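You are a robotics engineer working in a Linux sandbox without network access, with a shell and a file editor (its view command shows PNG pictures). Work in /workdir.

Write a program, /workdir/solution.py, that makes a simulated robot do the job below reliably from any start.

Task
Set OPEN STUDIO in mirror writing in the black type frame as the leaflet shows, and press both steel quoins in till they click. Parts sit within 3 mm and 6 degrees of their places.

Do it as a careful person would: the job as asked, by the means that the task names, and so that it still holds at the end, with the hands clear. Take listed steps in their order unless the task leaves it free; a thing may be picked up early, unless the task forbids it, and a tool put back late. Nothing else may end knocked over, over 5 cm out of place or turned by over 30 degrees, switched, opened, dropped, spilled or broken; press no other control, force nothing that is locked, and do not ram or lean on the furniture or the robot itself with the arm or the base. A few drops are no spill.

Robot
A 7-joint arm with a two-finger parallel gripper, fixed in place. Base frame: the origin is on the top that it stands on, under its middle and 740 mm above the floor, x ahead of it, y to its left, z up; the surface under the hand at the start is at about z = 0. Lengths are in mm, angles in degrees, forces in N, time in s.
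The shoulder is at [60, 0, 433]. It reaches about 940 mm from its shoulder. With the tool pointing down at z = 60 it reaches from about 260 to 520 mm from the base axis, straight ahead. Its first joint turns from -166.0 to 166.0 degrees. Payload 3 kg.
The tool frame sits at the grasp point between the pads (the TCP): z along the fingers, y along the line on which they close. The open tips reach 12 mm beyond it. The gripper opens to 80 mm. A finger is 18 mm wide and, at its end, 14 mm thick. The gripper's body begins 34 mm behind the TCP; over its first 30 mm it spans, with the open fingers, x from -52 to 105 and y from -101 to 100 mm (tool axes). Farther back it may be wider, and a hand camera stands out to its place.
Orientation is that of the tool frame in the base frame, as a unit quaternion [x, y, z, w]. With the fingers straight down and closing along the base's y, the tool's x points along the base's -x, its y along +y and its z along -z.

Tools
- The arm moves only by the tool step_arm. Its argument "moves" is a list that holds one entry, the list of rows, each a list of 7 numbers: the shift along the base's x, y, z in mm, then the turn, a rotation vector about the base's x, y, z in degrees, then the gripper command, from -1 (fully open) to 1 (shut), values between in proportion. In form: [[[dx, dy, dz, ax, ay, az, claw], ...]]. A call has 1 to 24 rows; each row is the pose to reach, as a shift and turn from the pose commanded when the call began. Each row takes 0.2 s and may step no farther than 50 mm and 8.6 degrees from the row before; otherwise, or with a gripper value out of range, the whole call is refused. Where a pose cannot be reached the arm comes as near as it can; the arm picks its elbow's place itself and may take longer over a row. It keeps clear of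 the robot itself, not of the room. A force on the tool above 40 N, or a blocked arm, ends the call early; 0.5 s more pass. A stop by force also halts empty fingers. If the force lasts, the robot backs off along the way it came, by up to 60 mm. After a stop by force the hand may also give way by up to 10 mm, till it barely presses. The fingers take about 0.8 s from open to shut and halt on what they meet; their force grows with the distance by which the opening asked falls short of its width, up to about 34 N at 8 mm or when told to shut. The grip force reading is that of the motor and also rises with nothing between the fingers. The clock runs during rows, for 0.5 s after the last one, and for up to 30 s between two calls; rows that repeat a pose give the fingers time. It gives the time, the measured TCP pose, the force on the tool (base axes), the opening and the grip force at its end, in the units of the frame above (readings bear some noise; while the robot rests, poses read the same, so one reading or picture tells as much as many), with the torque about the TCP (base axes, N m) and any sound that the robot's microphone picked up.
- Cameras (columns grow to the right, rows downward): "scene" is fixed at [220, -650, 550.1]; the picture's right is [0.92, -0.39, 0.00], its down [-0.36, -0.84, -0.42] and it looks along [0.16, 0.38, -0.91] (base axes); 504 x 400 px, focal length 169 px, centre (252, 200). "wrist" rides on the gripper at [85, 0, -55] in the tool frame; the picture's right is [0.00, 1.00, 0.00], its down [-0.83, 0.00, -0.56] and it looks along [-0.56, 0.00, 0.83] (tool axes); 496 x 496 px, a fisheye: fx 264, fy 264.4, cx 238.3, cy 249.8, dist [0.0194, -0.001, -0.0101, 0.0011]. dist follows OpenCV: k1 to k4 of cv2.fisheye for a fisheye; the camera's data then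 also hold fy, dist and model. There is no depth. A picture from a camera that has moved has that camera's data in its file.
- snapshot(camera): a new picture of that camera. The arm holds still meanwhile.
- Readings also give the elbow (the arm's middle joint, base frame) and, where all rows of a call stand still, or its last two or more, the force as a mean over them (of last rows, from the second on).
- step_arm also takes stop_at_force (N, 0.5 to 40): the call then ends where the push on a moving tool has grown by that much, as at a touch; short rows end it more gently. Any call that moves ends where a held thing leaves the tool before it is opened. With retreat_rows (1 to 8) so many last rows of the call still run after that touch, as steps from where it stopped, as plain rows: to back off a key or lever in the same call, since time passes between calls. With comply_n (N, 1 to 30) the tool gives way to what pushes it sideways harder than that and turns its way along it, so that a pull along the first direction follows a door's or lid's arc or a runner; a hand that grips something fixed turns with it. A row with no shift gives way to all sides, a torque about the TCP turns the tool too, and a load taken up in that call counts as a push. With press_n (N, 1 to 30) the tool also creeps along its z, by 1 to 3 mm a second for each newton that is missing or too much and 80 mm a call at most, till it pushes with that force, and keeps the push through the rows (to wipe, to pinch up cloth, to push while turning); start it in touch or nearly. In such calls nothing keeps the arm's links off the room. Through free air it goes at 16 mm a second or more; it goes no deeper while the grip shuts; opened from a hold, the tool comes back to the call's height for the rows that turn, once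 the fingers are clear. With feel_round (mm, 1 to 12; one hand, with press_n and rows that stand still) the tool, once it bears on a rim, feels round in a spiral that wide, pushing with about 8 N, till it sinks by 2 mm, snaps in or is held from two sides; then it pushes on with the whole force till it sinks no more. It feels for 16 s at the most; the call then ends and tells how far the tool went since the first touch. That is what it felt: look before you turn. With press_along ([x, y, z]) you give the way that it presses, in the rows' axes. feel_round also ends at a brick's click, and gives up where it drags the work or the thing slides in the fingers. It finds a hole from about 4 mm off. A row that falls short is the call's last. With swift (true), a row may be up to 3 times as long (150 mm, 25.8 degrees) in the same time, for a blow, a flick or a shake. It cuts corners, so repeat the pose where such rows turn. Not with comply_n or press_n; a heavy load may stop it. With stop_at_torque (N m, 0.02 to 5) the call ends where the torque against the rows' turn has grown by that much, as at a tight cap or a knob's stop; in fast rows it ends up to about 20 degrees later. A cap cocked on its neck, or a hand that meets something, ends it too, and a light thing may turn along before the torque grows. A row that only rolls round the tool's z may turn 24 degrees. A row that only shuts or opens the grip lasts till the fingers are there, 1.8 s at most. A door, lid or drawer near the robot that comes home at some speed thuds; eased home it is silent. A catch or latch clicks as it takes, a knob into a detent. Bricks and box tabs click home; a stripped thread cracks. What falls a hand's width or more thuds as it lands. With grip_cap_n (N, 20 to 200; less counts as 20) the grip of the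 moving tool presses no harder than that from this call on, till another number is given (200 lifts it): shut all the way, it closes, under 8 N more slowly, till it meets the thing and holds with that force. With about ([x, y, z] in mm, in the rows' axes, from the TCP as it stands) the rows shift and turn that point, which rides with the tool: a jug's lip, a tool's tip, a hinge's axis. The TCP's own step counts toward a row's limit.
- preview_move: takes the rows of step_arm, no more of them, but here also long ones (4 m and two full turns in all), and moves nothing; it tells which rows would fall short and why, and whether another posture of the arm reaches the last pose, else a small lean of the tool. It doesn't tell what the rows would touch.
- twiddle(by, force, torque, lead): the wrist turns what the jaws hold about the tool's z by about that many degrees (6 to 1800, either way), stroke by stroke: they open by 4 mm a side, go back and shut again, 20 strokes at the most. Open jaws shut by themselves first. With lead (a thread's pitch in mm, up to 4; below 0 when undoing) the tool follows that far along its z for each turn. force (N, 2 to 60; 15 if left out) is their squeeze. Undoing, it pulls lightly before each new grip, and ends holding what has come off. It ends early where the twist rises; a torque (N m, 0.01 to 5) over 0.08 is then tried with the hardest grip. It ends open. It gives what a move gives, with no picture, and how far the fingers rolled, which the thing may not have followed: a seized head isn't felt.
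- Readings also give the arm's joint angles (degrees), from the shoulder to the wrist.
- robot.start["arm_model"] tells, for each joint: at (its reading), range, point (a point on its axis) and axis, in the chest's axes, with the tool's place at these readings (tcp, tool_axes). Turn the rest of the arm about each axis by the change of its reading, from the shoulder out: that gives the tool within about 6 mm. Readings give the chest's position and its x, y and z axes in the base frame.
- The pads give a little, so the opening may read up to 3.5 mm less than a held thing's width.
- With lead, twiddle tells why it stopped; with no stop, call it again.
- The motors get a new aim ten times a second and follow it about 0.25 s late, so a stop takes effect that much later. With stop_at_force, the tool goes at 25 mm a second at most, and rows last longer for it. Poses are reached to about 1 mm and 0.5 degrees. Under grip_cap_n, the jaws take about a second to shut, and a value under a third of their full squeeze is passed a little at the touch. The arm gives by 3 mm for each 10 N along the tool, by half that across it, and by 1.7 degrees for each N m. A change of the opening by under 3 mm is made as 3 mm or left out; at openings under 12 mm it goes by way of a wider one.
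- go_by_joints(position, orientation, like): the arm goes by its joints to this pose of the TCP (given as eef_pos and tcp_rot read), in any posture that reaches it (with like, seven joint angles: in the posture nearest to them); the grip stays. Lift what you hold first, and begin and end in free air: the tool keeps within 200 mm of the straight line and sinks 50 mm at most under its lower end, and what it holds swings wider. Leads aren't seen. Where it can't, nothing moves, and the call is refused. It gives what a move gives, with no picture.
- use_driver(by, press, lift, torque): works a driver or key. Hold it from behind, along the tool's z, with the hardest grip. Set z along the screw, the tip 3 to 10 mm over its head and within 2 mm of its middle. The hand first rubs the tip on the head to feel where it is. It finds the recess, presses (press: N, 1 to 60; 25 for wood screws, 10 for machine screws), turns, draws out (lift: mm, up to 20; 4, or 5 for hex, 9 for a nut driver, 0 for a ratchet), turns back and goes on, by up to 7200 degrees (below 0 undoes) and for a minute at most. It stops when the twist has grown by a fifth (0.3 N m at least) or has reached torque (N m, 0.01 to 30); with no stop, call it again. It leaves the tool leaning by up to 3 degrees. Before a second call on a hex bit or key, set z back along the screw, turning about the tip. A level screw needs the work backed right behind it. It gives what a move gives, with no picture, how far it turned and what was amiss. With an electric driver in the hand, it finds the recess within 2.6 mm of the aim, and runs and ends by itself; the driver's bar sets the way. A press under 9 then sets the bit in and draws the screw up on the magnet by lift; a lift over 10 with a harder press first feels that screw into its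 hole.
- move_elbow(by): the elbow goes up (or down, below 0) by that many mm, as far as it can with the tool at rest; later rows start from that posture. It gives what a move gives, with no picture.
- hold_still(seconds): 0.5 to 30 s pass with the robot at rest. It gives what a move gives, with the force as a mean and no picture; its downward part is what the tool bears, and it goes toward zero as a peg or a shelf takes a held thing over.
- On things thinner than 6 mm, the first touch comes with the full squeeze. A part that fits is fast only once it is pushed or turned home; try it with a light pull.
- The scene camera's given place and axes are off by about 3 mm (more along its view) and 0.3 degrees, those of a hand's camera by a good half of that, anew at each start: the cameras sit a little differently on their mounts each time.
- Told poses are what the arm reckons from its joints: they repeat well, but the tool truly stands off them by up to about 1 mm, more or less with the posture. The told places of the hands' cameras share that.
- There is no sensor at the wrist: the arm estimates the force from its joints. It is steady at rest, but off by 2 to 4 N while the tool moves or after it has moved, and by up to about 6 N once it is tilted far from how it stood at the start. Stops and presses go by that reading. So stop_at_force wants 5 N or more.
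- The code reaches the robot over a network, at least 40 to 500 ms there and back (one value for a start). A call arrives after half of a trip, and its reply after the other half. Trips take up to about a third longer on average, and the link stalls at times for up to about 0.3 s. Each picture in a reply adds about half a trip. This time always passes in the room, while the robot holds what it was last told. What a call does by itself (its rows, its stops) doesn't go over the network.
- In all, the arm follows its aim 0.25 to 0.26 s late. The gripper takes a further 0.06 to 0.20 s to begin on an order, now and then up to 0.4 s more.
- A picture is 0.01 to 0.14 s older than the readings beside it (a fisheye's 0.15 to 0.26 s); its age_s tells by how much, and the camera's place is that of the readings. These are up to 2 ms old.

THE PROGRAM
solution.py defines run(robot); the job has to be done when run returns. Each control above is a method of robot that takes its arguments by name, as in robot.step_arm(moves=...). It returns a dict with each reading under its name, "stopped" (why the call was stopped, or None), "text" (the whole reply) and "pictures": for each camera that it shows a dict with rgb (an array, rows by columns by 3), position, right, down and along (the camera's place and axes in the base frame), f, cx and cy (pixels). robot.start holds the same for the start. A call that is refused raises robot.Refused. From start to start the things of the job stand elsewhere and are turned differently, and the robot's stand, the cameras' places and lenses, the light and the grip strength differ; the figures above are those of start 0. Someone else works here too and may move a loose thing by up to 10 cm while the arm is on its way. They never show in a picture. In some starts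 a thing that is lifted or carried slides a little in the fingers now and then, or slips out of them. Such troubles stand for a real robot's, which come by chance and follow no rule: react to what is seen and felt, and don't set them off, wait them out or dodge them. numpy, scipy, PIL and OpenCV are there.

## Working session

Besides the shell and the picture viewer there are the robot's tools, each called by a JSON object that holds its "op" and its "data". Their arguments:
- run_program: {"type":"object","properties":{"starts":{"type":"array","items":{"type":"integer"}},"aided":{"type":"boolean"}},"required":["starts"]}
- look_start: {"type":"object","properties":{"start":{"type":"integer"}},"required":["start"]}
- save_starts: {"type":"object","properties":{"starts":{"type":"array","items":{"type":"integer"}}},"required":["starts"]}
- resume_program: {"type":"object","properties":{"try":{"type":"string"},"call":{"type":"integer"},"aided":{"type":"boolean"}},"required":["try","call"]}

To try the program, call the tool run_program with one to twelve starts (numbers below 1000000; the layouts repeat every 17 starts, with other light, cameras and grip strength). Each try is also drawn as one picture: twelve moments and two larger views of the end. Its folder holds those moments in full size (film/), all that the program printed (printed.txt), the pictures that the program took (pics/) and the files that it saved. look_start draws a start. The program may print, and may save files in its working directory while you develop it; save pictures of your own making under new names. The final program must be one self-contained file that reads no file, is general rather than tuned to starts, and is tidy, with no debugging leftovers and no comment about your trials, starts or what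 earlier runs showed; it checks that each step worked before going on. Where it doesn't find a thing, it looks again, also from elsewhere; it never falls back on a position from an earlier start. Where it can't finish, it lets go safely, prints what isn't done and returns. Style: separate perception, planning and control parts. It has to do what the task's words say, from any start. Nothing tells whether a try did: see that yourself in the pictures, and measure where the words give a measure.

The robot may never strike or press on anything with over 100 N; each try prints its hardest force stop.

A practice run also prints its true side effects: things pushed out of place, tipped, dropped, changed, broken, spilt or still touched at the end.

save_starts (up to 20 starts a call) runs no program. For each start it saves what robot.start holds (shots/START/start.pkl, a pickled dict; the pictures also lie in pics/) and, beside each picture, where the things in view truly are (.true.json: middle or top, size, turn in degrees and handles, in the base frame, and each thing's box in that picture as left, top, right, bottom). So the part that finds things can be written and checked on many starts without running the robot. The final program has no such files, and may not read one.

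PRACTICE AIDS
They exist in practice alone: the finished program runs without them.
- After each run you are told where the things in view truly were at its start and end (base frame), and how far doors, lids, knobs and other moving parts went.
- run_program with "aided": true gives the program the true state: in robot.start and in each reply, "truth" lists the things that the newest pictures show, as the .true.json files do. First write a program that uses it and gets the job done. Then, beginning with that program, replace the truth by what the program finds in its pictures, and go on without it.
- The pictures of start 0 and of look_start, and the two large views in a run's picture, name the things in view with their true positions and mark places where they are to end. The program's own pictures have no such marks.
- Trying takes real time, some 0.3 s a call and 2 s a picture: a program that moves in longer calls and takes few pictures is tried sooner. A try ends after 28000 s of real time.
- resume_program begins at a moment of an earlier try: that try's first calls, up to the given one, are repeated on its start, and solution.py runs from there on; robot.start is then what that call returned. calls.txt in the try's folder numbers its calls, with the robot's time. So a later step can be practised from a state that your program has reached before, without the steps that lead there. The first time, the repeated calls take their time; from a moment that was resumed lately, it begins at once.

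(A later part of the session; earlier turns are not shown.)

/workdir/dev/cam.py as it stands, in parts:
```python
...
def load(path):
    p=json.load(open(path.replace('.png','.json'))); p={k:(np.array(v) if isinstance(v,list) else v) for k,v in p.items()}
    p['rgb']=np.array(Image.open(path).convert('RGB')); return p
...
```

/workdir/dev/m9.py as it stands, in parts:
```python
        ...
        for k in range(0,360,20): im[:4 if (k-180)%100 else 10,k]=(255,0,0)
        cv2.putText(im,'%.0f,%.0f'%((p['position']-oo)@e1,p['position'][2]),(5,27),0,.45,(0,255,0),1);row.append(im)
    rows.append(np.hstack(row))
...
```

```bash
cd /workdir; cat > src/a_geometry.py <<'E'
"""Set OPEN STUDIO in mirror writing in the type frame and lock it with two quoins.

Lengths are in mm, angles in degrees, poses are 4 x 4 matrices. A part's own axes stand on
the middle of its underside: x to the right of the upright letter, y to its head, z up.
The frame's axes lie the same way, with the quoin side at -y.
"""
from dataclasses import dataclass
from itertools import product

import cv2
import numpy as np
from scipy.spatial.transform import Rotation


# ======================================================================================
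# Geometry
# ======================================================================================

def make_pose(position=(0, 0, 0), yaw=0.0):
    """An upright pose."""
    c, s = np.cos(np.radians(yaw)), np.sin(np.radians(yaw))
    pose = np.eye(4)
    pose[:2, :2] = [[c, -s], [s, c]]
    pose[:3, 3] = position
    return pose


def turned(rotvec, position=(0, 0, 0)):
    """The pose with this rotation vector and position."""
    pose = np.eye(4)
    pose[:3, :3] = Rotation.from_rotvec(rotvec, degrees=True).as_matrix()
    pose[:3, 3] = position
    return pose


def inverse(pose):
    return np.linalg.inv(pose)


def apply(pose, points):
    return np.asarray(points, float) @ pose[:3, :3].T + pose[:3, 3]


def raised(pose, by):
    return make_pose((0, 0, by)) @ pose


def yaw_of(pose):
    return np.degrees(np.arctan2(pose[1, 0], pose[0, 0]))


def wrap(angle, period=360.0):
    return (angle + period / 2) % period - period / 2


def rotvec_of(matrix):
    return Rotation.from_matrix(matrix[..., :3, :3]).as_rotvec(degrees=True)


def distance(a, b):
    """The level distance between two poses."""
    return float(np.hypot(*(a[:2, 3] - b[:2, 3])))


def unit(vectors):
    return vectors / np.maximum(np.linalg.norm(vectors, axis=-1, keepdims=True), 1e-12)


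class Boxes:
    """A set of oriented boxes."""

    def __init__(self, centre=(), axes=(), half=()):
        self.centre = np.reshape(centre, (-1, 3)).astype(float)
        self.axes = np.reshape(axes, (-1, 3, 3)).astype(float)
        self.half = np.reshape(half, (-1, 3)).astype(float)

    @classmethod
    def spanning(cls, *spans):
        """Boxes from (x0, x1, y0, y1, z0, z1) spans."""
        spans = np.reshape(spans, (-1, 3, 2))
        return cls(spans.mean(2), [np.eye(3)] * len(spans), np.ptp(spans, axis=2) / 2)

    def __add__(self, other):
        return Boxes(np.vstack([self.centre, other.centre]),
                     np.vstack([self.axes, other.axes]), np.vstack([self.half, other.half]))

    def at(self, poses):
        """These boxes moved to one pose, or a copy of them at each of several poses."""
        poses = np.reshape(poses, (-1, 1, 4, 4))
        centre = (poses[..., :3, :3] @ self.centre[..., None])[..., 0] + poses[..., :3, 3]
        return Boxes(centre, poses[..., :3, :3] @ self.axes, np.tile(self.half, (len(poses), 1)))

    def grown(self, margin):
        return Boxes(self.centre, self.axes, self.half + margin)

    def overlaps(self, other):
        """For each box, whether it overlaps any of the other boxes (separating axes)."""
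        spans = [np.einsum("nij,nj->ni", abs(b.axes), b.half) for b in (self, other)]
        offset = other.centre[None] - self.centre[:, None]
        i, j = np.nonzero((abs(offset) < spans[0][:, None] + spans[1][None]).all(2))
        a, b = self.axes[i].transpose(0, 2, 1), other.axes[j].transpose(0, 2, 1)
        tests = np.concatenate([a, b, np.cross(a[:, :, None], b[:, None]).reshape(-1, 9, 3)], 1)
        extent = (abs(tests @ self.axes[i]) @ self.half[i, :, None]
                  + abs(tests @ other.axes[j]) @ other.half[j, :, None])
        apart = (abs(tests @ offset[i, j, :, None]) > extent + 1e-6).any((1, 2))
        hit = np.zeros(len(self.centre), bool)
        hit[i[~apart]] = True
        return hit

    def hide(self, eye, points):
        """For each point, whether a box lies between the eye and it."""
        hidden = np.zeros(len(points), bool)
        for centre, axes, half in zip(self.centre, self.axes, self.half):
            start, way = (eye - centre) @ axes, (points - eye) @ axes
            way[abs(way) < 1e-9] = 1e-9
            ends = (-half - start) / way, (half - start) / way
            enter, leave = np.minimum(*ends).max(1), np.maximum(*ends).min(1)
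            hidden |= (enter < leave) & (enter < 1) & (leave > 0)
        return hidden


# ======================================================================================
# The things of the job
# ======================================================================================

BLOCK_DEPTH, BODY_HEIGHT, TYPE_HEIGHT = 42.0, 20.0, 23.0

# Width of each type block and the outline of its raised face (clockwise; holes the other way).
TYPE = {
    "leaf": (22.5, ["0,18 2.5,16.7 5.2,13.4 7.5,8.6 8.6,3.6 8.7,0 8.6,-3.6 7.5,-8.6 5.2,-13.4 "
                    "2.5,-16.7 0,-18 -2.5,-16.7 -5.2,-13.4 -7.5,-8.6 -8.6,-3.6 -8.7,0 -8.6,3.6 "
                    "-7.5,8.6 -5.2,13.4 -2.5,16.7"]),
    "O": (32.0, ["0,19 4.6,18.6 8.8,17.5 12.2,15.2 14.2,11.7 14.5,7 14.5,-7 14.2,-11.7 "
                 "12.2,-15.2 8.8,-17.5 4.6,-18.6 0,-19 -4.6,-18.6 -8.8,-17.5 -12.2,-15.2 "
                 "-14.2,-11.7 -14.5,-7 -14.5,7 -14.2,11.7 -12.2,15.2 -8.8,17.5 -4.6,18.6",
                 "-2.2,11.3 -2.75,9 -2.75,-9 -2.2,-11.3 0,-12.1 2.2,-11.3 2.75,-9 2.75,9 "
                 "2.2,11.3 0,12.1"]),
    "P": (26.1, ["11.6,19 11.6,-19 2.2,-19 2.2,-4 -3,-4 -6.9,-3.1 -9.7,-0.8 -11.2,2.9 -11.6,8.1 "
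                 "-11,12.8 -9.2,16.3 -6.3,18.2 -2.5,19",
                 "2.2,11.9 -0.2,11.9 -1.6,10.6 -1.7,7.7 -1.4,4.5 -0.1,3.2 2.2,3.1"]),
    "E": (21.0, ["-8.4,19 9,19 9,-19 -9,-19 -9,-11.5 0.1,-11.5 0.1,-2.9 -8.1,-2.9 -8.1,4.2 "
                 "0.1,4.2 0.1,11.5 -8.4,11.5"]),
    "N": (34.1, ["-15.5,19 -3.4,19 -3,2.5 2.5,19 15.5,19 15.5,-19 3.2,-19 3.1,-1.9 -3.2,-19 "
                 "-15.5,-19"]),
    "S": (27.5, ["-11.9,8 -11.4,12.2 -9.8,15.6 -6.7,17.8 -2.7,18.8 2,19 6.8,18 10.1,15.8 "
                 "11.9,12.4 12.3,8.3 10.7,4.4 7.5,1.3 2.6,-2.1 -0.9,-5.1 -2.3,-7.8 -2.2,-10.5 "
                 "0,-12.1 2.2,-11.2 2.5,-7.9 2.4,-4.8 12.3,-4.8 12.3,-10.3 11,-14.5 8.3,-17.2 "
                 "4.2,-18.6 -1,-19 -5.7,-18.4 -9.4,-16.4 -11.5,-12.6 -12.3,-7.3 -11.6,-3.9 "
                 "-9.1,-0.3 -4.3,3.5 -0.2,6.4 2.3,9 2.5,11.2 0.3,12.2 -1.6,11 -2,8"]),
    "T": (24.0, ["-10.5,19 10.5,19 10.5,11.6 4.8,11.6 4.8,-19 -4.8,-19 -4.8,11.6 -10.5,11.6"]),
    "U": (29.0, ["-12.9,19 -2.6,19 -2.6,-9.3 -2.1,-11.3 0,-12.1 2.1,-11.3 2.6,-9.3 2.6,19 "
                 "12.9,19 12.9,-8.6 12.3,-12.7 10,-16.3 5.9,-18.4 0,-19 -5.9,-18.4 -10,-16.3 "
                 "-12.3,-12.7 -12.9,-8.6"]),
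    "D": (30.5, ["13.7,19 13.7,-19 -3,-19 -7.7,-18.2 -11.4,-16.1 -13.5,-12.2 -13.7,-6.7 "
                 "-13.7,6.7 -13.5,12.2 -11.4,16.1 -7.7,18.2 -3,19",
                 "2.5,12.2 -0.8,12.1 -2.2,11.3 -2.5,9.1 -2.5,-9.1 -2.2,-11.3 -0.8,-12.1 "
                 "2.5,-12.2"]),
    "I": (14.0, ["-3.9,19 3.9,19 3.9,-19 -3.9,-19"]),
}
NARROW, WIDE, QUOIN = "narrow spacer", "wide spacer", "quoin"
SIZE = {kind: np.array([width, BLOCK_DEPTH, TYPE_HEIGHT]) for kind, (width, _) in TYPE.items()}
SIZE.update({NARROW: np.array([158, 12, 16.3]), WIDE: np.array([158, 16, 16.3]),
             QUOIN: np.array([45.6, 23.7, 18])})
REVERSIBLE = {"leaf", "O", "I", NARROW, WIDE, QUOIN}   # the same after half a turn

# The leaflet's two lines, each from right to left, and the spacer that follows each.
LINES = [(["leaf", "O", "P", "E", "N", "leaf"], NARROW), (["S", "T", "U", "D", "I", "O"], WIDE)]

FRAME_OUTER, FRAME_INNER = np.array([93.0, 81.7]), np.array([80.0, 68.75])   # half sizes
RAIL_TOP, BED = 17.0, 3.0
LABEL = (-30.3, 30.3, -80.1, -71.7)
QUOIN_X, RIB_END = 38.8, -50.5
TRAY_HALF, TRAY_FLOOR, TRAY_RIM = np.array([130.0, 126.0]), 5.3, 10.0

# The leaflet stands on its lower edge, which is its x axis, and leans back along y.
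LEAFLET_SLOPE, LEAFLET_HALF, LEAFLET_LENGTH = 60.0, 211.0, 308.0
LEAFLET_PRINTS = [[(-135.5, 93.2), (-57.5, 79.2), (-71.9, 16.6), (-151.1, 30.8)],
                  [(59.4, 85.5), (137.7, 85.5), (137.7, 17.0), (59.6, 17.0)]]

SHOULDER = np.array([60.0, 0.0, 433.0])
FINGER_TIP, FINGER_THICKNESS, FULL_OPENING = 12.0, 14.0, 80.0
CAMERA_OFFSET = np.array([85.0, 0.0, -55.0])
PALM = Boxes.spanning((-20, 20, -102, 102, -135, -34), (-44, 44, -44, 44, -250, -85),
                      (-52, 0, -20, 20, -105, -39))
CAMERA_BODY = Boxes.spanning((66, 108, -17, 17, -100, -46), (20, 70, -10, 10, -120, -72))
STAND = Boxes.spanning((-195, 148, -131, 214, 70, 100), (-90, 135, -95, 95, 100, 500),
                       (-200, -120, 130, 210, 100, 1200), (-125, 125, -125, 125, 0, 70))


def finger_boxes(opening):
    """Both fingers in the tool's axes."""
    spans = []
    for side in (-1, 1):
        for half, inner, outer, back, front in ((9, 0, FINGER_THICKNESS, -6, FINGER_TIP),
                                                (10, 5, 20, -14, -6), (10.5, 8, 27, -34, -14)):
            spans.append((-half, half, side * (opening / 2 + inner), side * (opening / 2 + outer),
                          back, front))
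    return Boxes.spanning(*spans)


def solid(kind):
    """The box around a part, in its own axes."""
    x, y, z = SIZE[kind]
    return Boxes.spanning((-x / 2, x / 2, -y / 2, y / 2, 0, z))


def walls(outer, inner, floor, top):
    """The floor and the four walls of a flat case."""
    (a, b), (c, d) = outer, inner
    return Boxes.spanning((-a, a, -b, b, 0, floor), (-a, -c, -b, b, 0, top), (c, a, -b, b, 0, top),
                          (-a, a, -b, -d, 0, top), (-a, a, d, b, 0, top))


FRAME_BODY = walls(FRAME_OUTER, FRAME_INNER, BED, RAIL_TOP)
TRAY_BODY = walls(TRAY_HALF, TRAY_HALF - 4, TRAY_FLOOR, TRAY_RIM)
LEAFLET_FACE = turned((LEAFLET_SLOPE, 0, 0))
E
cat > src/b_perception.py <<'E'


# ======================================================================================
# Perception: pictures, edge models and pose fitting
# ======================================================================================

class View:
    """A picture with its camera. `mount` corrects the told camera pose (shift, turn)."""

    def __init__(self, picture, mount=np.zeros(6), hand=Boxes()):
        self.picture, self.hand = picture, hand
        self.rgb = picture["rgb"].astype(np.float32)
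        told = np.eye(4)
        told[:3, :3] = np.column_stack([picture[k] for k in ("right", "down", "along")])
        told[:3, 3] = picture["position"]
        self.pose = told @ turned(mount[3:], mount[:3])
        self.eye = self.pose[:3, 3]
        self.fisheye = picture.get("model") == "fisheye"

    def project(self, points):
        x, y, z = np.moveaxis((points - self.eye) @ self.pose[:3, :3], -1, 0)
        lens = self.picture
        if self.fisheye:
            radius = np.hypot(x, y) + 1e-9
            angle = np.arctan2(radius, z)
            scale = angle * np.polyval([*lens["dist"][::-1], 1], angle ** 2) / radius
        else:
            scale = 1 / np.maximum(z, 1e-6)
        return np.stack([lens["cx"] + lens["f"] * x * scale,
                         lens["cy"] + lens.get("fy", lens["f"]) * y * scale], -1)

    def shows(self, points, hiders=Boxes()):
        """For each point, whether it lies in the picture and nothing hides it."""
        height, width = self.rgb.shape[:2]
        u, v = self.project(points).T
        inside = (u > 4) & (u < width - 5) & (v > 4) & (v < height - 5)
        if self.fisheye:
            inside &= np.hypot(u - self.picture["cx"], v - self.picture["cy"]) < 0.55 * width
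        inside[inside] = ~(self.hand + hiders).hide(self.eye, points[inside])
        return inside

    def colours(self, pixels):
        """The colours at an array of pixels (rows by columns by 2)."""
        pixels = np.clip(pixels, -10, 2000).astype(np.float32)
        return np.maximum(cv2.remap(self.rgb, pixels, None, cv2.INTER_CUBIC), 0)

    def from_above(self, centre, half, step):
        """A square of a level plane as seen from above (rows along y), and where it is seen."""
        line = np.arange(-round(half / step), round(half / step) + 1) * step
        x, y = np.meshgrid(centre[0] + line, centre[1] + line)
        points = np.dstack([x, y, np.full_like(x, centre[2])])
        seen = self.shows(points.reshape(-1, 3)).reshape(x.shape)
        return self.colours(self.project(points)), seen, points


@dataclass
class Edges:
    """Points on edges, their direction, the outward way, and +1 where outside is lighter,
    -1 where it is darker, 0 where it may be either."""
    points: np.ndarray
    along: np.ndarray
    outward: np.ndarray
    polarity: np.ndarray

    @classmethod
    def line(cls, start, end, outward, polarity=0, step=1.5):
        start, end = np.array(start, float), np.array(end, float)
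        length = np.linalg.norm(end - start)
        trim = min(1.0, length / 4) if length > 6 else length / 4
        share = np.linspace(trim, length - trim, max(2, round(length / step))) / length
        n = len(share)
        return cls(start + share[:, None] * (end - start), np.tile(unit(end - start), (n, 1)),
                   np.tile(np.array(outward, float), (n, 1)), np.full(n, polarity))

    @classmethod
    def polygon(cls, corners, z, polarity=0, step=1.5):
        """The sides of a level polygon with clockwise corners."""
        corners = np.array(corners, float)
        return cls.join([cls.line((*a, z), (*b, z), unit(np.array([a[1] - b[1], b[0] - a[0], 0])),
                                  polarity, step)
                         for a, b in zip(corners, np.roll(corners, -1, 0))])

    @classmethod
    def rectangle(cls, span, z, polarity=0, step=1.5):
        x0, x1, y0, y1 = span
        return cls.polygon([(x0, y1), (x1, y1), (x1, y0), (x0, y0)], z, polarity, step)

    @classmethod
    def join(cls, sets):
        return cls(*[np.concatenate(field) for field in zip(*[vars(e).values() for e in sets])])

    def where(self, keep):
        return Edges(*[field[keep] for field in vars(self).values()])

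    def facing(self, eye):
        return np.sum(self.outward * (eye - self.points), 1) > 0

    def at(self, pose):
        turn = pose[:3, :3].T
        return Edges(apply(pose, self.points), self.along @ turn, self.outward @ turn,
                     self.polarity)


def box_edges(size, eye, creases, step=1.5):
    """The outline of a box as seen from the eye, and the creases between its faces if asked."""
    half, middle, axes = np.array(size) / 2, np.array([0, 0, size[2] / 2]), np.eye(3)
    lines = []
    for k, s, t in product(range(3), (-1, 1), (-1, 1)):
        a, b = s * axes[(k + 1) % 3], t * axes[(k + 2) % 3]
        centre = middle + (a + b) * half
        lit = [n @ unit(eye - centre) > 0.04 for n in (a, b)]
        if any(lit) and (creases or not all(lit)):
            lines.append(Edges.line(centre - axes[k] * half, centre + axes[k] * half,
                                    b if lit[0] else a, 0, step))
    return Edges.join(lines)


class Glyph:
    """The raised face of a type block."""
    SCALE, SPAN = 10, 60

    def __init__(self, outlines):
        polygons = [np.array([p.split(",") for p in text.split()], float) for text in outlines]
        self.rim = Edges.join([Edges.polygon(p, TYPE_HEIGHT, 1, 1.2) for p in polygons])
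        self.mask = np.zeros((self.SCALE * self.SPAN,) * 2, np.uint8)
        cv2.fillPoly(self.mask, [self.cells(p) for p in polygons], 1)

    def cells(self, points):
        cells = np.round((points[..., :2] + self.SPAN / 2) * self.SCALE)
        return np.clip(cells, 0, self.SCALE * self.SPAN - 1).astype(np.int32)

    def covers(self, points):
        cells = self.cells(points)
        return self.mask[cells[..., 1], cells[..., 0]] > 0

    def shades(self, points, eye):
        """Whether the line of sight through each point passes through the relief."""
        sight = (eye - points) / np.maximum(eye[2] - points[:, 2:], 1)
        return np.any([self.covers(points + sight * (z - points[:, 2:]))
                       for z in np.linspace(BODY_HEIGHT, TYPE_HEIGHT, 4)], 0)

    def edges(self, eye):
        """The border of the inked patch: the relief's foot on the near side, else its top."""
        rim = self.rim.at(np.eye(4))
        rim.points[rim.facing(eye), 2] = BODY_HEIGHT + 0.2
        return rim.where(~self.shades(rim.points + rim.outward, eye))


GLYPHS = {kind: Glyph(outlines) for kind, (_, outlines) in TYPE.items()}


def part_shape(kind, held=False):
    """A function that gives the edges of a part for an eye in the part's own axes."""
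    x, y, z = SIZE[kind]

    def block(eye):
        glyph = GLYPHS[kind]
        if not held:
            return glyph.edges(eye)
        body = box_edges((x, y, BODY_HEIGHT), eye, creases=False)
        plain = ~glyph.shades(body.points - 1.5 * body.outward, eye)
        return Edges.join([glyph.edges(eye), body.where(plain)])

    def spacer(eye):
        return box_edges((x, y, z), eye, creases=True, step=2.5)

    def quoin(eye):
        core = [Edges.line((-x / 2 + 2, 3.1 * s, z), (x / 2 - 2, 3.1 * s, z), (0, s, 0), 1)
                for s in (-1, 1) if s * eye[1] > -25]
        top = Edges.rectangle((-x / 2, x / 2, -y / 2, y / 2), z - 0.3)
        return Edges.join([*core, top.where(abs(top.points[:, 1]) > 4)])

    return block if kind in TYPE else quoin if kind == QUOIN else spacer


def frame_shape(eye):
    (a, b), (c, d) = FRAME_OUTER, FRAME_INNER
    outer = Edges.rectangle((-a, a, -b, b), RAIL_TOP, 1, 3)
    inner = Edges.rectangle((-c, c, -d, d), RAIL_TOP - 1.5, -1, 5)
    return Edges.join([outer.where(~outer.facing(eye)), inner.where(inner.facing(eye)),
                       Edges.rectangle(LABEL, RAIL_TOP, -1)])


def tray_shape(eye):
    a, b = TRAY_HALF
    rim = Edges.rectangle((-a, a, -b, b), TRAY_RIM, 1, 6)
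    rim.points[rim.facing(eye), 2] = 0
    return rim


def leaflet_shape(eye):
    return Edges.join([Edges.polygon(p, 0, 1, 3) for p in LEAFLET_PRINTS]).at(LEAFLET_FACE)


def find_edges(view, edges, reach):
    """Search across each edge, `reach` pixels either way. Gives the normals in the picture,
    how far along them the edges were found, and their contrast (0 where there is none)."""
    pixels = view.project(edges.points)
    along = unit(view.project(edges.points + 0.1 * edges.along) - pixels)
    normal = along[:, ::-1] * (-1, 1)
    outward = view.project(edges.points + 0.1 * edges.outward) - pixels
    normal *= np.where(np.sum(normal * outward, 1) < 0, -1, 1)[:, None]
    steps = np.arange(-round(2 * reach) - 3, round(2 * reach) + 4) / 2
    across = pixels[:, None] + steps[:, None] * normal[:, None]
    profile = np.mean([view.colours(across + k * along[:, None]) for k in (-1, 0, 1)], 0)
    slope, steps = profile[:, 4:] - profile[:, :-4], steps[2:-2]
    polarity = edges.polarity[:, None]
    score = np.where(polarity == 0, np.sqrt(np.mean(slope ** 2, 2)), polarity * slope.mean(2))
    before, middle, after = score[:, :-2], score[:, 1:-1], score[:, 2:]
    peaks = np.where((middle >= before) & (middle >= after), np.maximum(middle, 0), 0)
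    best = np.argmax(np.sqrt(peaks) * (1 - 0.4 * (steps[1:-1] / reach) ** 2), 1)
    a, b, c, peak = (field[np.arange(len(best)), best] for field in (before, middle, after, peaks))
    offset = steps[best + 1] + np.clip(0.25 * (a - c) / np.minimum(a - 2 * b + c, -1e-6), -0.5, 0.5)
    return normal, offset, peak


@dataclass
class Evidence:
    """Edge offsets in pixels, their weights, and their slopes by a shift and a turn of the
    thing and of the camera, each in its own axes."""
    offset: np.ndarray
    weight: np.ndarray
    by_pose: np.ndarray
    by_camera: np.ndarray
    seen: float


def gather_evidence(view, shape, pose, hiders, reach):
    edges = shape(apply(inverse(pose), view.eye))
    total = len(edges.points)
    edges = edges.where(view.shows(apply(pose, edges.points), hiders))
    if len(edges.points) < 8:
        return None
    placed = edges.at(pose)
    normal, offset, contrast = find_edges(view, placed, reach)
    pixels = view.project(placed.points)
    slope = np.column_stack([np.sum(normal * (view.project(placed.points + 0.1 * axis) - pixels), 1)
                             for axis in np.eye(3)]) / 0.1

    def slopes(frame):
        local = slope @ frame[:3, :3]
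        return np.hstack([local, np.radians(np.cross(apply(inverse(frame), placed.points), local))])

    return Evidence(offset, np.clip((contrast - 6) / 20, 0, 1), slopes(pose), -slopes(view.pose),
                    len(offset) / total)


def robust_step(slopes, offset, weight, pull, sigma, scale):
    """The least squares step on the offsets, with outliers weighed down and with a prior
    that asks for the step `pull`, give or take `sigma`."""
    step = np.zeros(slopes.shape[1])
    for widen in (3, 2, 1, 1, 1):
        trust = weight / (1 + ((offset - slopes @ step) / (scale * widen)) ** 2) ** 2
        weighted = slopes.T * trust
        step = np.linalg.solve(weighted @ slopes + np.diag(sigma ** -2.0),
                               weighted @ offset + pull / sigma ** 2)
    return step


# How far a pose may be from its first guess, by its own x, y, z and the turns about them.
RESTING = np.array([5, 5, 0.3, 0.03, 0.03, 8])
ON_TABLE = np.array([10, 10, 0.05, 0.01, 0.01, 5])


@dataclass
class Fit:
    pose: np.ndarray
    support: float   # the share of the edges in view that the picture bears out
    seen: float      # the share of the edges that is in view


def fit_pose(view, shape, guess, sigma=RESTING, hiders=Boxes(), reaches=(6, 4, 2.5, 1.5, 1.5)):
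    """Move a shape from a first guess until its edges lie on the picture's."""
    pose = guess
    for reach in reaches:
        found = gather_evidence(view, shape, pose, hiders, reach)
        if found is None:
            return Fit(guess, 0.0, 0.0)
        back = inverse(pose) @ guess
        pull = np.r_[back[:3, 3], rotvec_of(back)]
        step = robust_step(found.by_pose, found.offset, found.weight, pull, sigma, 0.5 * reach)
        pose = pose @ turned(step[3:], step[:3])
    agrees = abs(found.offset - found.by_pose @ step) < 0.8
    return Fit(pose, float(np.mean(agrees * np.minimum(1, 3 * found.weight))), found.seen)


def calibrate_mount(views, frame):
    """The hand camera's error on its mount, from views of the frame from several sides.
    Gives that correction, the frame's pose and the least support among the views."""
    mount = np.zeros(6)
    sigma = np.array([10, 10, 0.05, 0.01, 0.01, 5, 3, 3, 3, 0.25, 0.25, 0.25])
    for reach in (8, 5, 3, 2, 1.5, 1.5):
        found = [gather_evidence(View(v.picture, mount, v.hand), frame_shape, frame, Boxes(), reach)
                 for v in views]
        if any(f is None for f in found):
            return mount, frame, 0.0
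        pull = np.r_[0, 0, -frame[2, 3], 0, 0, 0, -mount]
        step = robust_step(np.vstack([np.hstack([f.by_pose, f.by_camera]) for f in found]),
                           np.concatenate([f.offset for f in found]),
                           np.concatenate([f.weight for f in found]), pull, sigma, 0.5 * reach)
        frame = frame @ make_pose(step[:3], step[5])
        mount = mount + step[6:]
    return mount, frame, min(np.mean((abs(f.offset) < 0.8) & (f.weight > 0.2)) for f in found)


# ======================================================================================
# Perception: finding things without a first guess
# ======================================================================================

def tones(rgb):
    """Logarithmic lightness, redness and yellowness."""
    red, green, blue = np.moveaxis(np.log(rgb + 4), -1, 0)
    return green, red - green, green - blue


def ramp(values, low, high):
    return np.clip((values - low) / (high - low), 0, 1)


def stencil(paint, half, step, yaw):
    """A square template: `paint` gives its values from points in the turned thing's axes."""
    line = np.arange(-round(half / step), round(half / step) + 1) * step
    x, y = np.meshgrid(line, line)
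    return paint(np.dstack([x, y]) @ make_pose(yaw=yaw)[:2, :2]).astype(np.float32)


def band(points, half, inner, outer):
    """Even weights, adding up to 1, on a band between two offsets of a rectangle."""
    beyond = (abs(points) - half).max(-1)
    inside = (beyond > inner) & (beyond <= outer)
    return inside / inside.sum()


def best_matches(image, points, paint, half, yaws, count, apart):
    """The poses, with their scores, at which a turned template answers most to an image."""
    step = points[0, 1, 0] - points[0, 0, 0]
    answers = np.array([cv2.filter2D(image.astype(np.float32), -1, stencil(paint, half, step, yaw),
                                     borderType=cv2.BORDER_CONSTANT) for yaw in yaws])
    score, matches = answers.max(0), []
    for _ in range(count):
        cell = np.unravel_index(np.argmax(score), score.shape)
        yaw = yaws[np.argmax(answers[:, cell[0], cell[1]])]
        matches.append((make_pose((*points[cell][:2], 0), yaw), float(score[cell])))
        score[np.linalg.norm(points - points[cell], axis=2) < apart] = -np.inf
    return matches


def find_trays(view):
    """The two red-brown trays, left and right as seen from the robot, or None."""
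    rgb, seen, points = view.from_above((*SHOULDER[:2], TRAY_RIM), 1050, 6)
    _, red, yellow = tones(cv2.GaussianBlur(rgb, (0, 0), 1))
    wood = np.where(seen, ramp(red, 0.14, 0.27) * (yellow < 0.6), 0.3)
    half = TRAY_HALF.mean()
    matches = best_matches(wood, points, lambda p: band(p, half, -half, 0) - band(p, half, 0, 28),
                           225, np.arange(0, 90, 5), 5, 200)
    pairs = []
    for (left, a), (right, b) in product(matches, matches):
        line = right[:2, 3] - left[:2, 3]
        yaw = np.degrees(np.arctan2(line[1], line[0]))
        turns = [wrap(yaw_of(tray) - yaw, 90) for tray in (left, right)]
        robot = apply(inverse(make_pose(left[:3, 3], yaw)), SHOULDER)
        if 440 < np.hypot(*line) < 660 and robot[1] < 0 and max(map(abs, turns)) < 20:
            pairs.append((min(a, b), [make_pose(tray[:3, 3], yaw + turn)
                                      for tray, turn in zip((left, right), turns)]))
    score, trays = max(pairs, key=lambda pair: pair[0], default=(0, None))
    return trays if score > 0.3 else None


def between(trays):
    """The pose midway between the trays, with x to the right one."""
    left, right = (tray[:3, 3] for tray in trays)
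    return make_pose((left + right) / 2, np.degrees(np.arctan2(*(right - left)[1::-1])))


def find_leaflet(view, trays):
    """The leaflet behind the trays, by the two dark prints at its foot."""
    edges = leaflet_shape(None)
    sides = np.array([edges.points + k * edges.outward for k in (3, -3)])
    guesses = np.array([between(trays) @ make_pose((x, y, 0), yaw) for x, y, yaw in
                        product(range(-80, 21, 4), range(120, 191, 4), range(-6, 7, 2))])
    points = (np.einsum("gij,spj->gspi", guesses[:, :3, :3], sides)
              + guesses[:, None, None, :3, 3])
    light = tones(view.colours(view.project(points).reshape(len(guesses), -1, 2)))[0]
    outside, inside = np.moveaxis(light.reshape(len(guesses), 2, -1), 1, 0)
    best = guesses[np.argmax(np.clip(outside - inside, -1, 1).mean(1))]
    return fit_pose(view, leaflet_shape, best, ON_TABLE)


def find_frame(view, around, hiders=Boxes()):
    """The black frame, the right way round by its label."""
    rgb, seen, points = view.from_above((*around[:2], RAIL_TOP), 330, 3)
    light, red, _ = tones(rgb)
    dark = ramp(np.percentile(light[seen], 70) - light, 0.1, 0.7) * ramp(red, 0.45, 0.2)
    matches = best_matches(np.where(seen, dark, 0.3), points,
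                           lambda p: band(p, FRAME_OUTER, -13, 0) - band(p, FRAME_OUTER, 3, 15),
                           145, np.arange(0, 180, 3), 1, 0)
    guesses = [matches[0][0] @ make_pose(yaw=yaw) for yaw in (0, 180)]
    fits = [fit_pose(view, frame_shape, guess, ON_TABLE, hiders) for guess in guesses]
    x0, x1, y0, y1 = LABEL
    label = np.array([[(x, (y0 + y1) / 2 + y, RAIL_TOP) for x in np.linspace(x0 + 2, x1 - 2, 15)]
                      for y in (-2, 2)])
    return max(fits, key=lambda f: f.support + np.mean(
        tones(view.colours(view.project(apply(f.pose, label))))[0]))
E
cat > dev/t1.py <<'E'
import sys,time,pickle,json
exec(open('../src/a_geometry.py').read()+open('../src/b_perception.py').read())
np.set_printoptions(suppress=True,linewidth=200,precision=2)
def tool(eef,rot):
    T=np.eye(4);T[:3,:3]=Rotation.from_quat(rot).as_matrix();T[:3,3]=eef;return T
def hand(T,w): return (PALM+finger_boxes(w)).grown(2).at(T)
f=lambda M:'(%.0f,%.0f,%.0f)'%(*M[:2,3],yaw_of(M))
if __name__=='__main__':
  for s in range(17):
    d=pickle.load(open(f'../shots/{s}/start.pkl','rb'));T={}
    for c in('scene','wrist'):
        for t in json.load(open(f'../shots/{s}/pics/000_{c}.true.json'))['things']: T.setdefault(t['name'],t)
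    t0=time.time();tr=find_trays(View(d['pictures']['scene']));t1=time.time()
    n=make_pose(T['letter n block']['centre'],T['letter n block']['yaw']+5);b=make_pose(T['narrow spacer bar']['centre'],T['narrow spacer bar']['yaw'])
    out=[s,None] if tr is None else [s,f(inverse(n)@tr[0]),f(inverse(b)@tr[1]),round(t1-t0,2)]
    v=View(d['pictures']['wrist'],hand=hand(tool(d['eef_pos'],d['tcp_rot']),80))
    if tr is not None:
        l=find_leaflet(v,tr);fr=find_frame(v,between(tr)[:3,3]); F=make_pose(T['type frame']['centre'],T['type frame']['yaw'])
        out+=['leaf',f(inverse(between(tr))@l.pose),round(l.support,2),round(l.seen,2),'frame',f(inverse(F)@fr.pose),round(fr.support,2),round(fr.seen,2),round(time.time()-t1,2)]
    print(*out)
  L=pickle.load(open('../runs/004_start0/log.pkl','rb'))
  V=lambda i:View(L[i]['pic'],hand=hand(tool(L[i]['eef'],L[i]['rot']),80))
  for sub in(range(6,18),(8,9,14,15),(8,7,14,15),(8,6,14),(9,13,15),(6,7,14,15),(10,11,16,17)):
    m,F,s=calibrate_mount([V(i) for i in sub],make_pose((313,-454,0),-88))
    v0=View(L[6]['pic']);v1=View(L[6]['pic'],m);T=tool(L[6]['eef'],L[6]['rot'])
    print(sub,m,F[:3,3],round(yaw_of(F),2),round(s,2),'tcp shift',(inverse(T)@v1.pose@inverse(v0.pose)@T)[:3,3])
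E
cd dev; OMP_NUM_THREADS=1 python3 t1.py
```

```text
0 (-2,-77,0) (15,23,0) 0.19 leaf (-29,146,-0) 1.0 1.0 frame (1,-3,-0) 0.96 1.0 0.9
1 (-2,-83,-0) (20,19,-1) 0.14 leaf (4,150,-3) 0.99 0.85 frame (-4,2,0) 0.96 1.0 0.8
2 (-5,-82,2) (18,17,-2) 0.14 leaf (-80,120,-6) 0.0 0.0 frame (-14,4,0) 0.7 0.67 0.74
3 (-2,-82,-2) (27,25,2) 0.14 leaf (-1,156,1) 1.0 0.37 frame (6,2,-0) 0.85 0.92 0.85
4 (-2,-83,0) (21,17,0) 0.14 leaf (25,154,1) 1.0 0.67 frame (3,-14,-0) 0.52 0.74 0.79
5 (-8,-77,0) (16,25,-1) 0.14 leaf (9,149,-0) 0.97 0.91 frame (4,-1,0) 0.98 1.0 0.94
6 (-5,-81,-3) (21,17,-0) 0.15 leaf (-4,152,2) 0.89 0.99 frame (0,3,-0) 0.9 1.0 0.81
7 (-8,-77,-0) (21,29,-0) 0.13 leaf (-10,141,-1) 0.99 1.0 frame (-16,-1,0) 0.75 0.84 0.76
8 (2,-84,-1) (21,11,-0) 0.13 leaf (-5,150,-2) 0.98 0.3 frame (4,-3,1) 0.6 0.91 0.84
9 (-6,-81,0) (15,19,0) 0.13 leaf (24,150,-2) 1.0 0.52 frame (-3,1,0) 0.89 1.0 0.78
10 (-2,-71,0) (21,29,0) 0.15 leaf (-23,143,1) 0.99 0.75 frame (-0,1,0) 0.93 1.0 0.83
11 (-8,-77,0) (13,23,0) 0.14 leaf (3,153,1) 0.99 0.51 frame (1,5,-1) 0.89 0.52 0.84
12 (-14,-73,-1) (15,30,-2) 0.13 leaf (4,152,2) 0.99 1.0 frame (14,12,180) 0.49 0.85 0.71
13 (-2,-83,0) (27,17,0) 0.12 leaf (-80,120,-6) 0.0 0.0 frame (-43,-262,6) 0.38 0.87 0.73
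14 (-5,-81,-0) (12,15,-0) 0.14 leaf (-38,143,-0) 0.98 0.92 frame (-1,11,180) 0.62 1.0 0.88
15 (-4,-83,0) (25,11,0) 0.13 leaf (3,157,2) 1.0 0.85 frame (14,1,-0) 0.84 0.45 0.75
16 (-9,-69,0) (25,28,0) 0.14 leaf (8,147,1) 0.94 1.0 frame (-0,1,0) 0.89 1.0 0.79
range(6, 18) [-0.32  1.57  1.52 -0.18 -0.01 -0.1 ] [ 311.62 -456.88   -0.  ] -89.09 0.41 tcp shift [-2.33 -0.27  0.11]
(8, 9, 14, 15) [-0.34  1.52  1.58 -0.21 -0.01 -0.13] [ 311.57 -456.86    0.  ] -89.06 0.83 tcp shift [-2.34 -0.26  0.14]
(8, 7, 14, 15) [-0.25  1.56  1.56 -0.17 -0.05 -0.06] [ 311.53 -456.88    0.  ] -89.15 0.84 tcp shift [-2.34 -0.28  0.16]
(8, 6, 14) [-0.32  1.38  1.64 -0.23 -0.02 -0.01] [ 311.52 -456.9     0.  ] -89.15 0.82 tcp shift [-2.29 -0.35  0.24]
(9, 13, 15) [-0.61  1.3   1.23 -0.29  0.01  0.01] [ 311.6  -456.89    0.  ] -89.21 1.0 tcp shift [-2.04 -0.6  -0.13]
(6, 7, 14, 15) [-0.29  1.56  1.54 -0.16 -0.03 -0.08] [ 311.53 -456.96    0.  ] -89.14 0.93 tcp shift [-2.31 -0.28  0.17]
(10, 11, 16, 17) [ 0.27  1.51  1.37 -0.18 -0.36  0.17] [ 311.78 -456.75    0.  ] -89.45 0.64 tcp shift [-2.2  -0.43  0.02]
```

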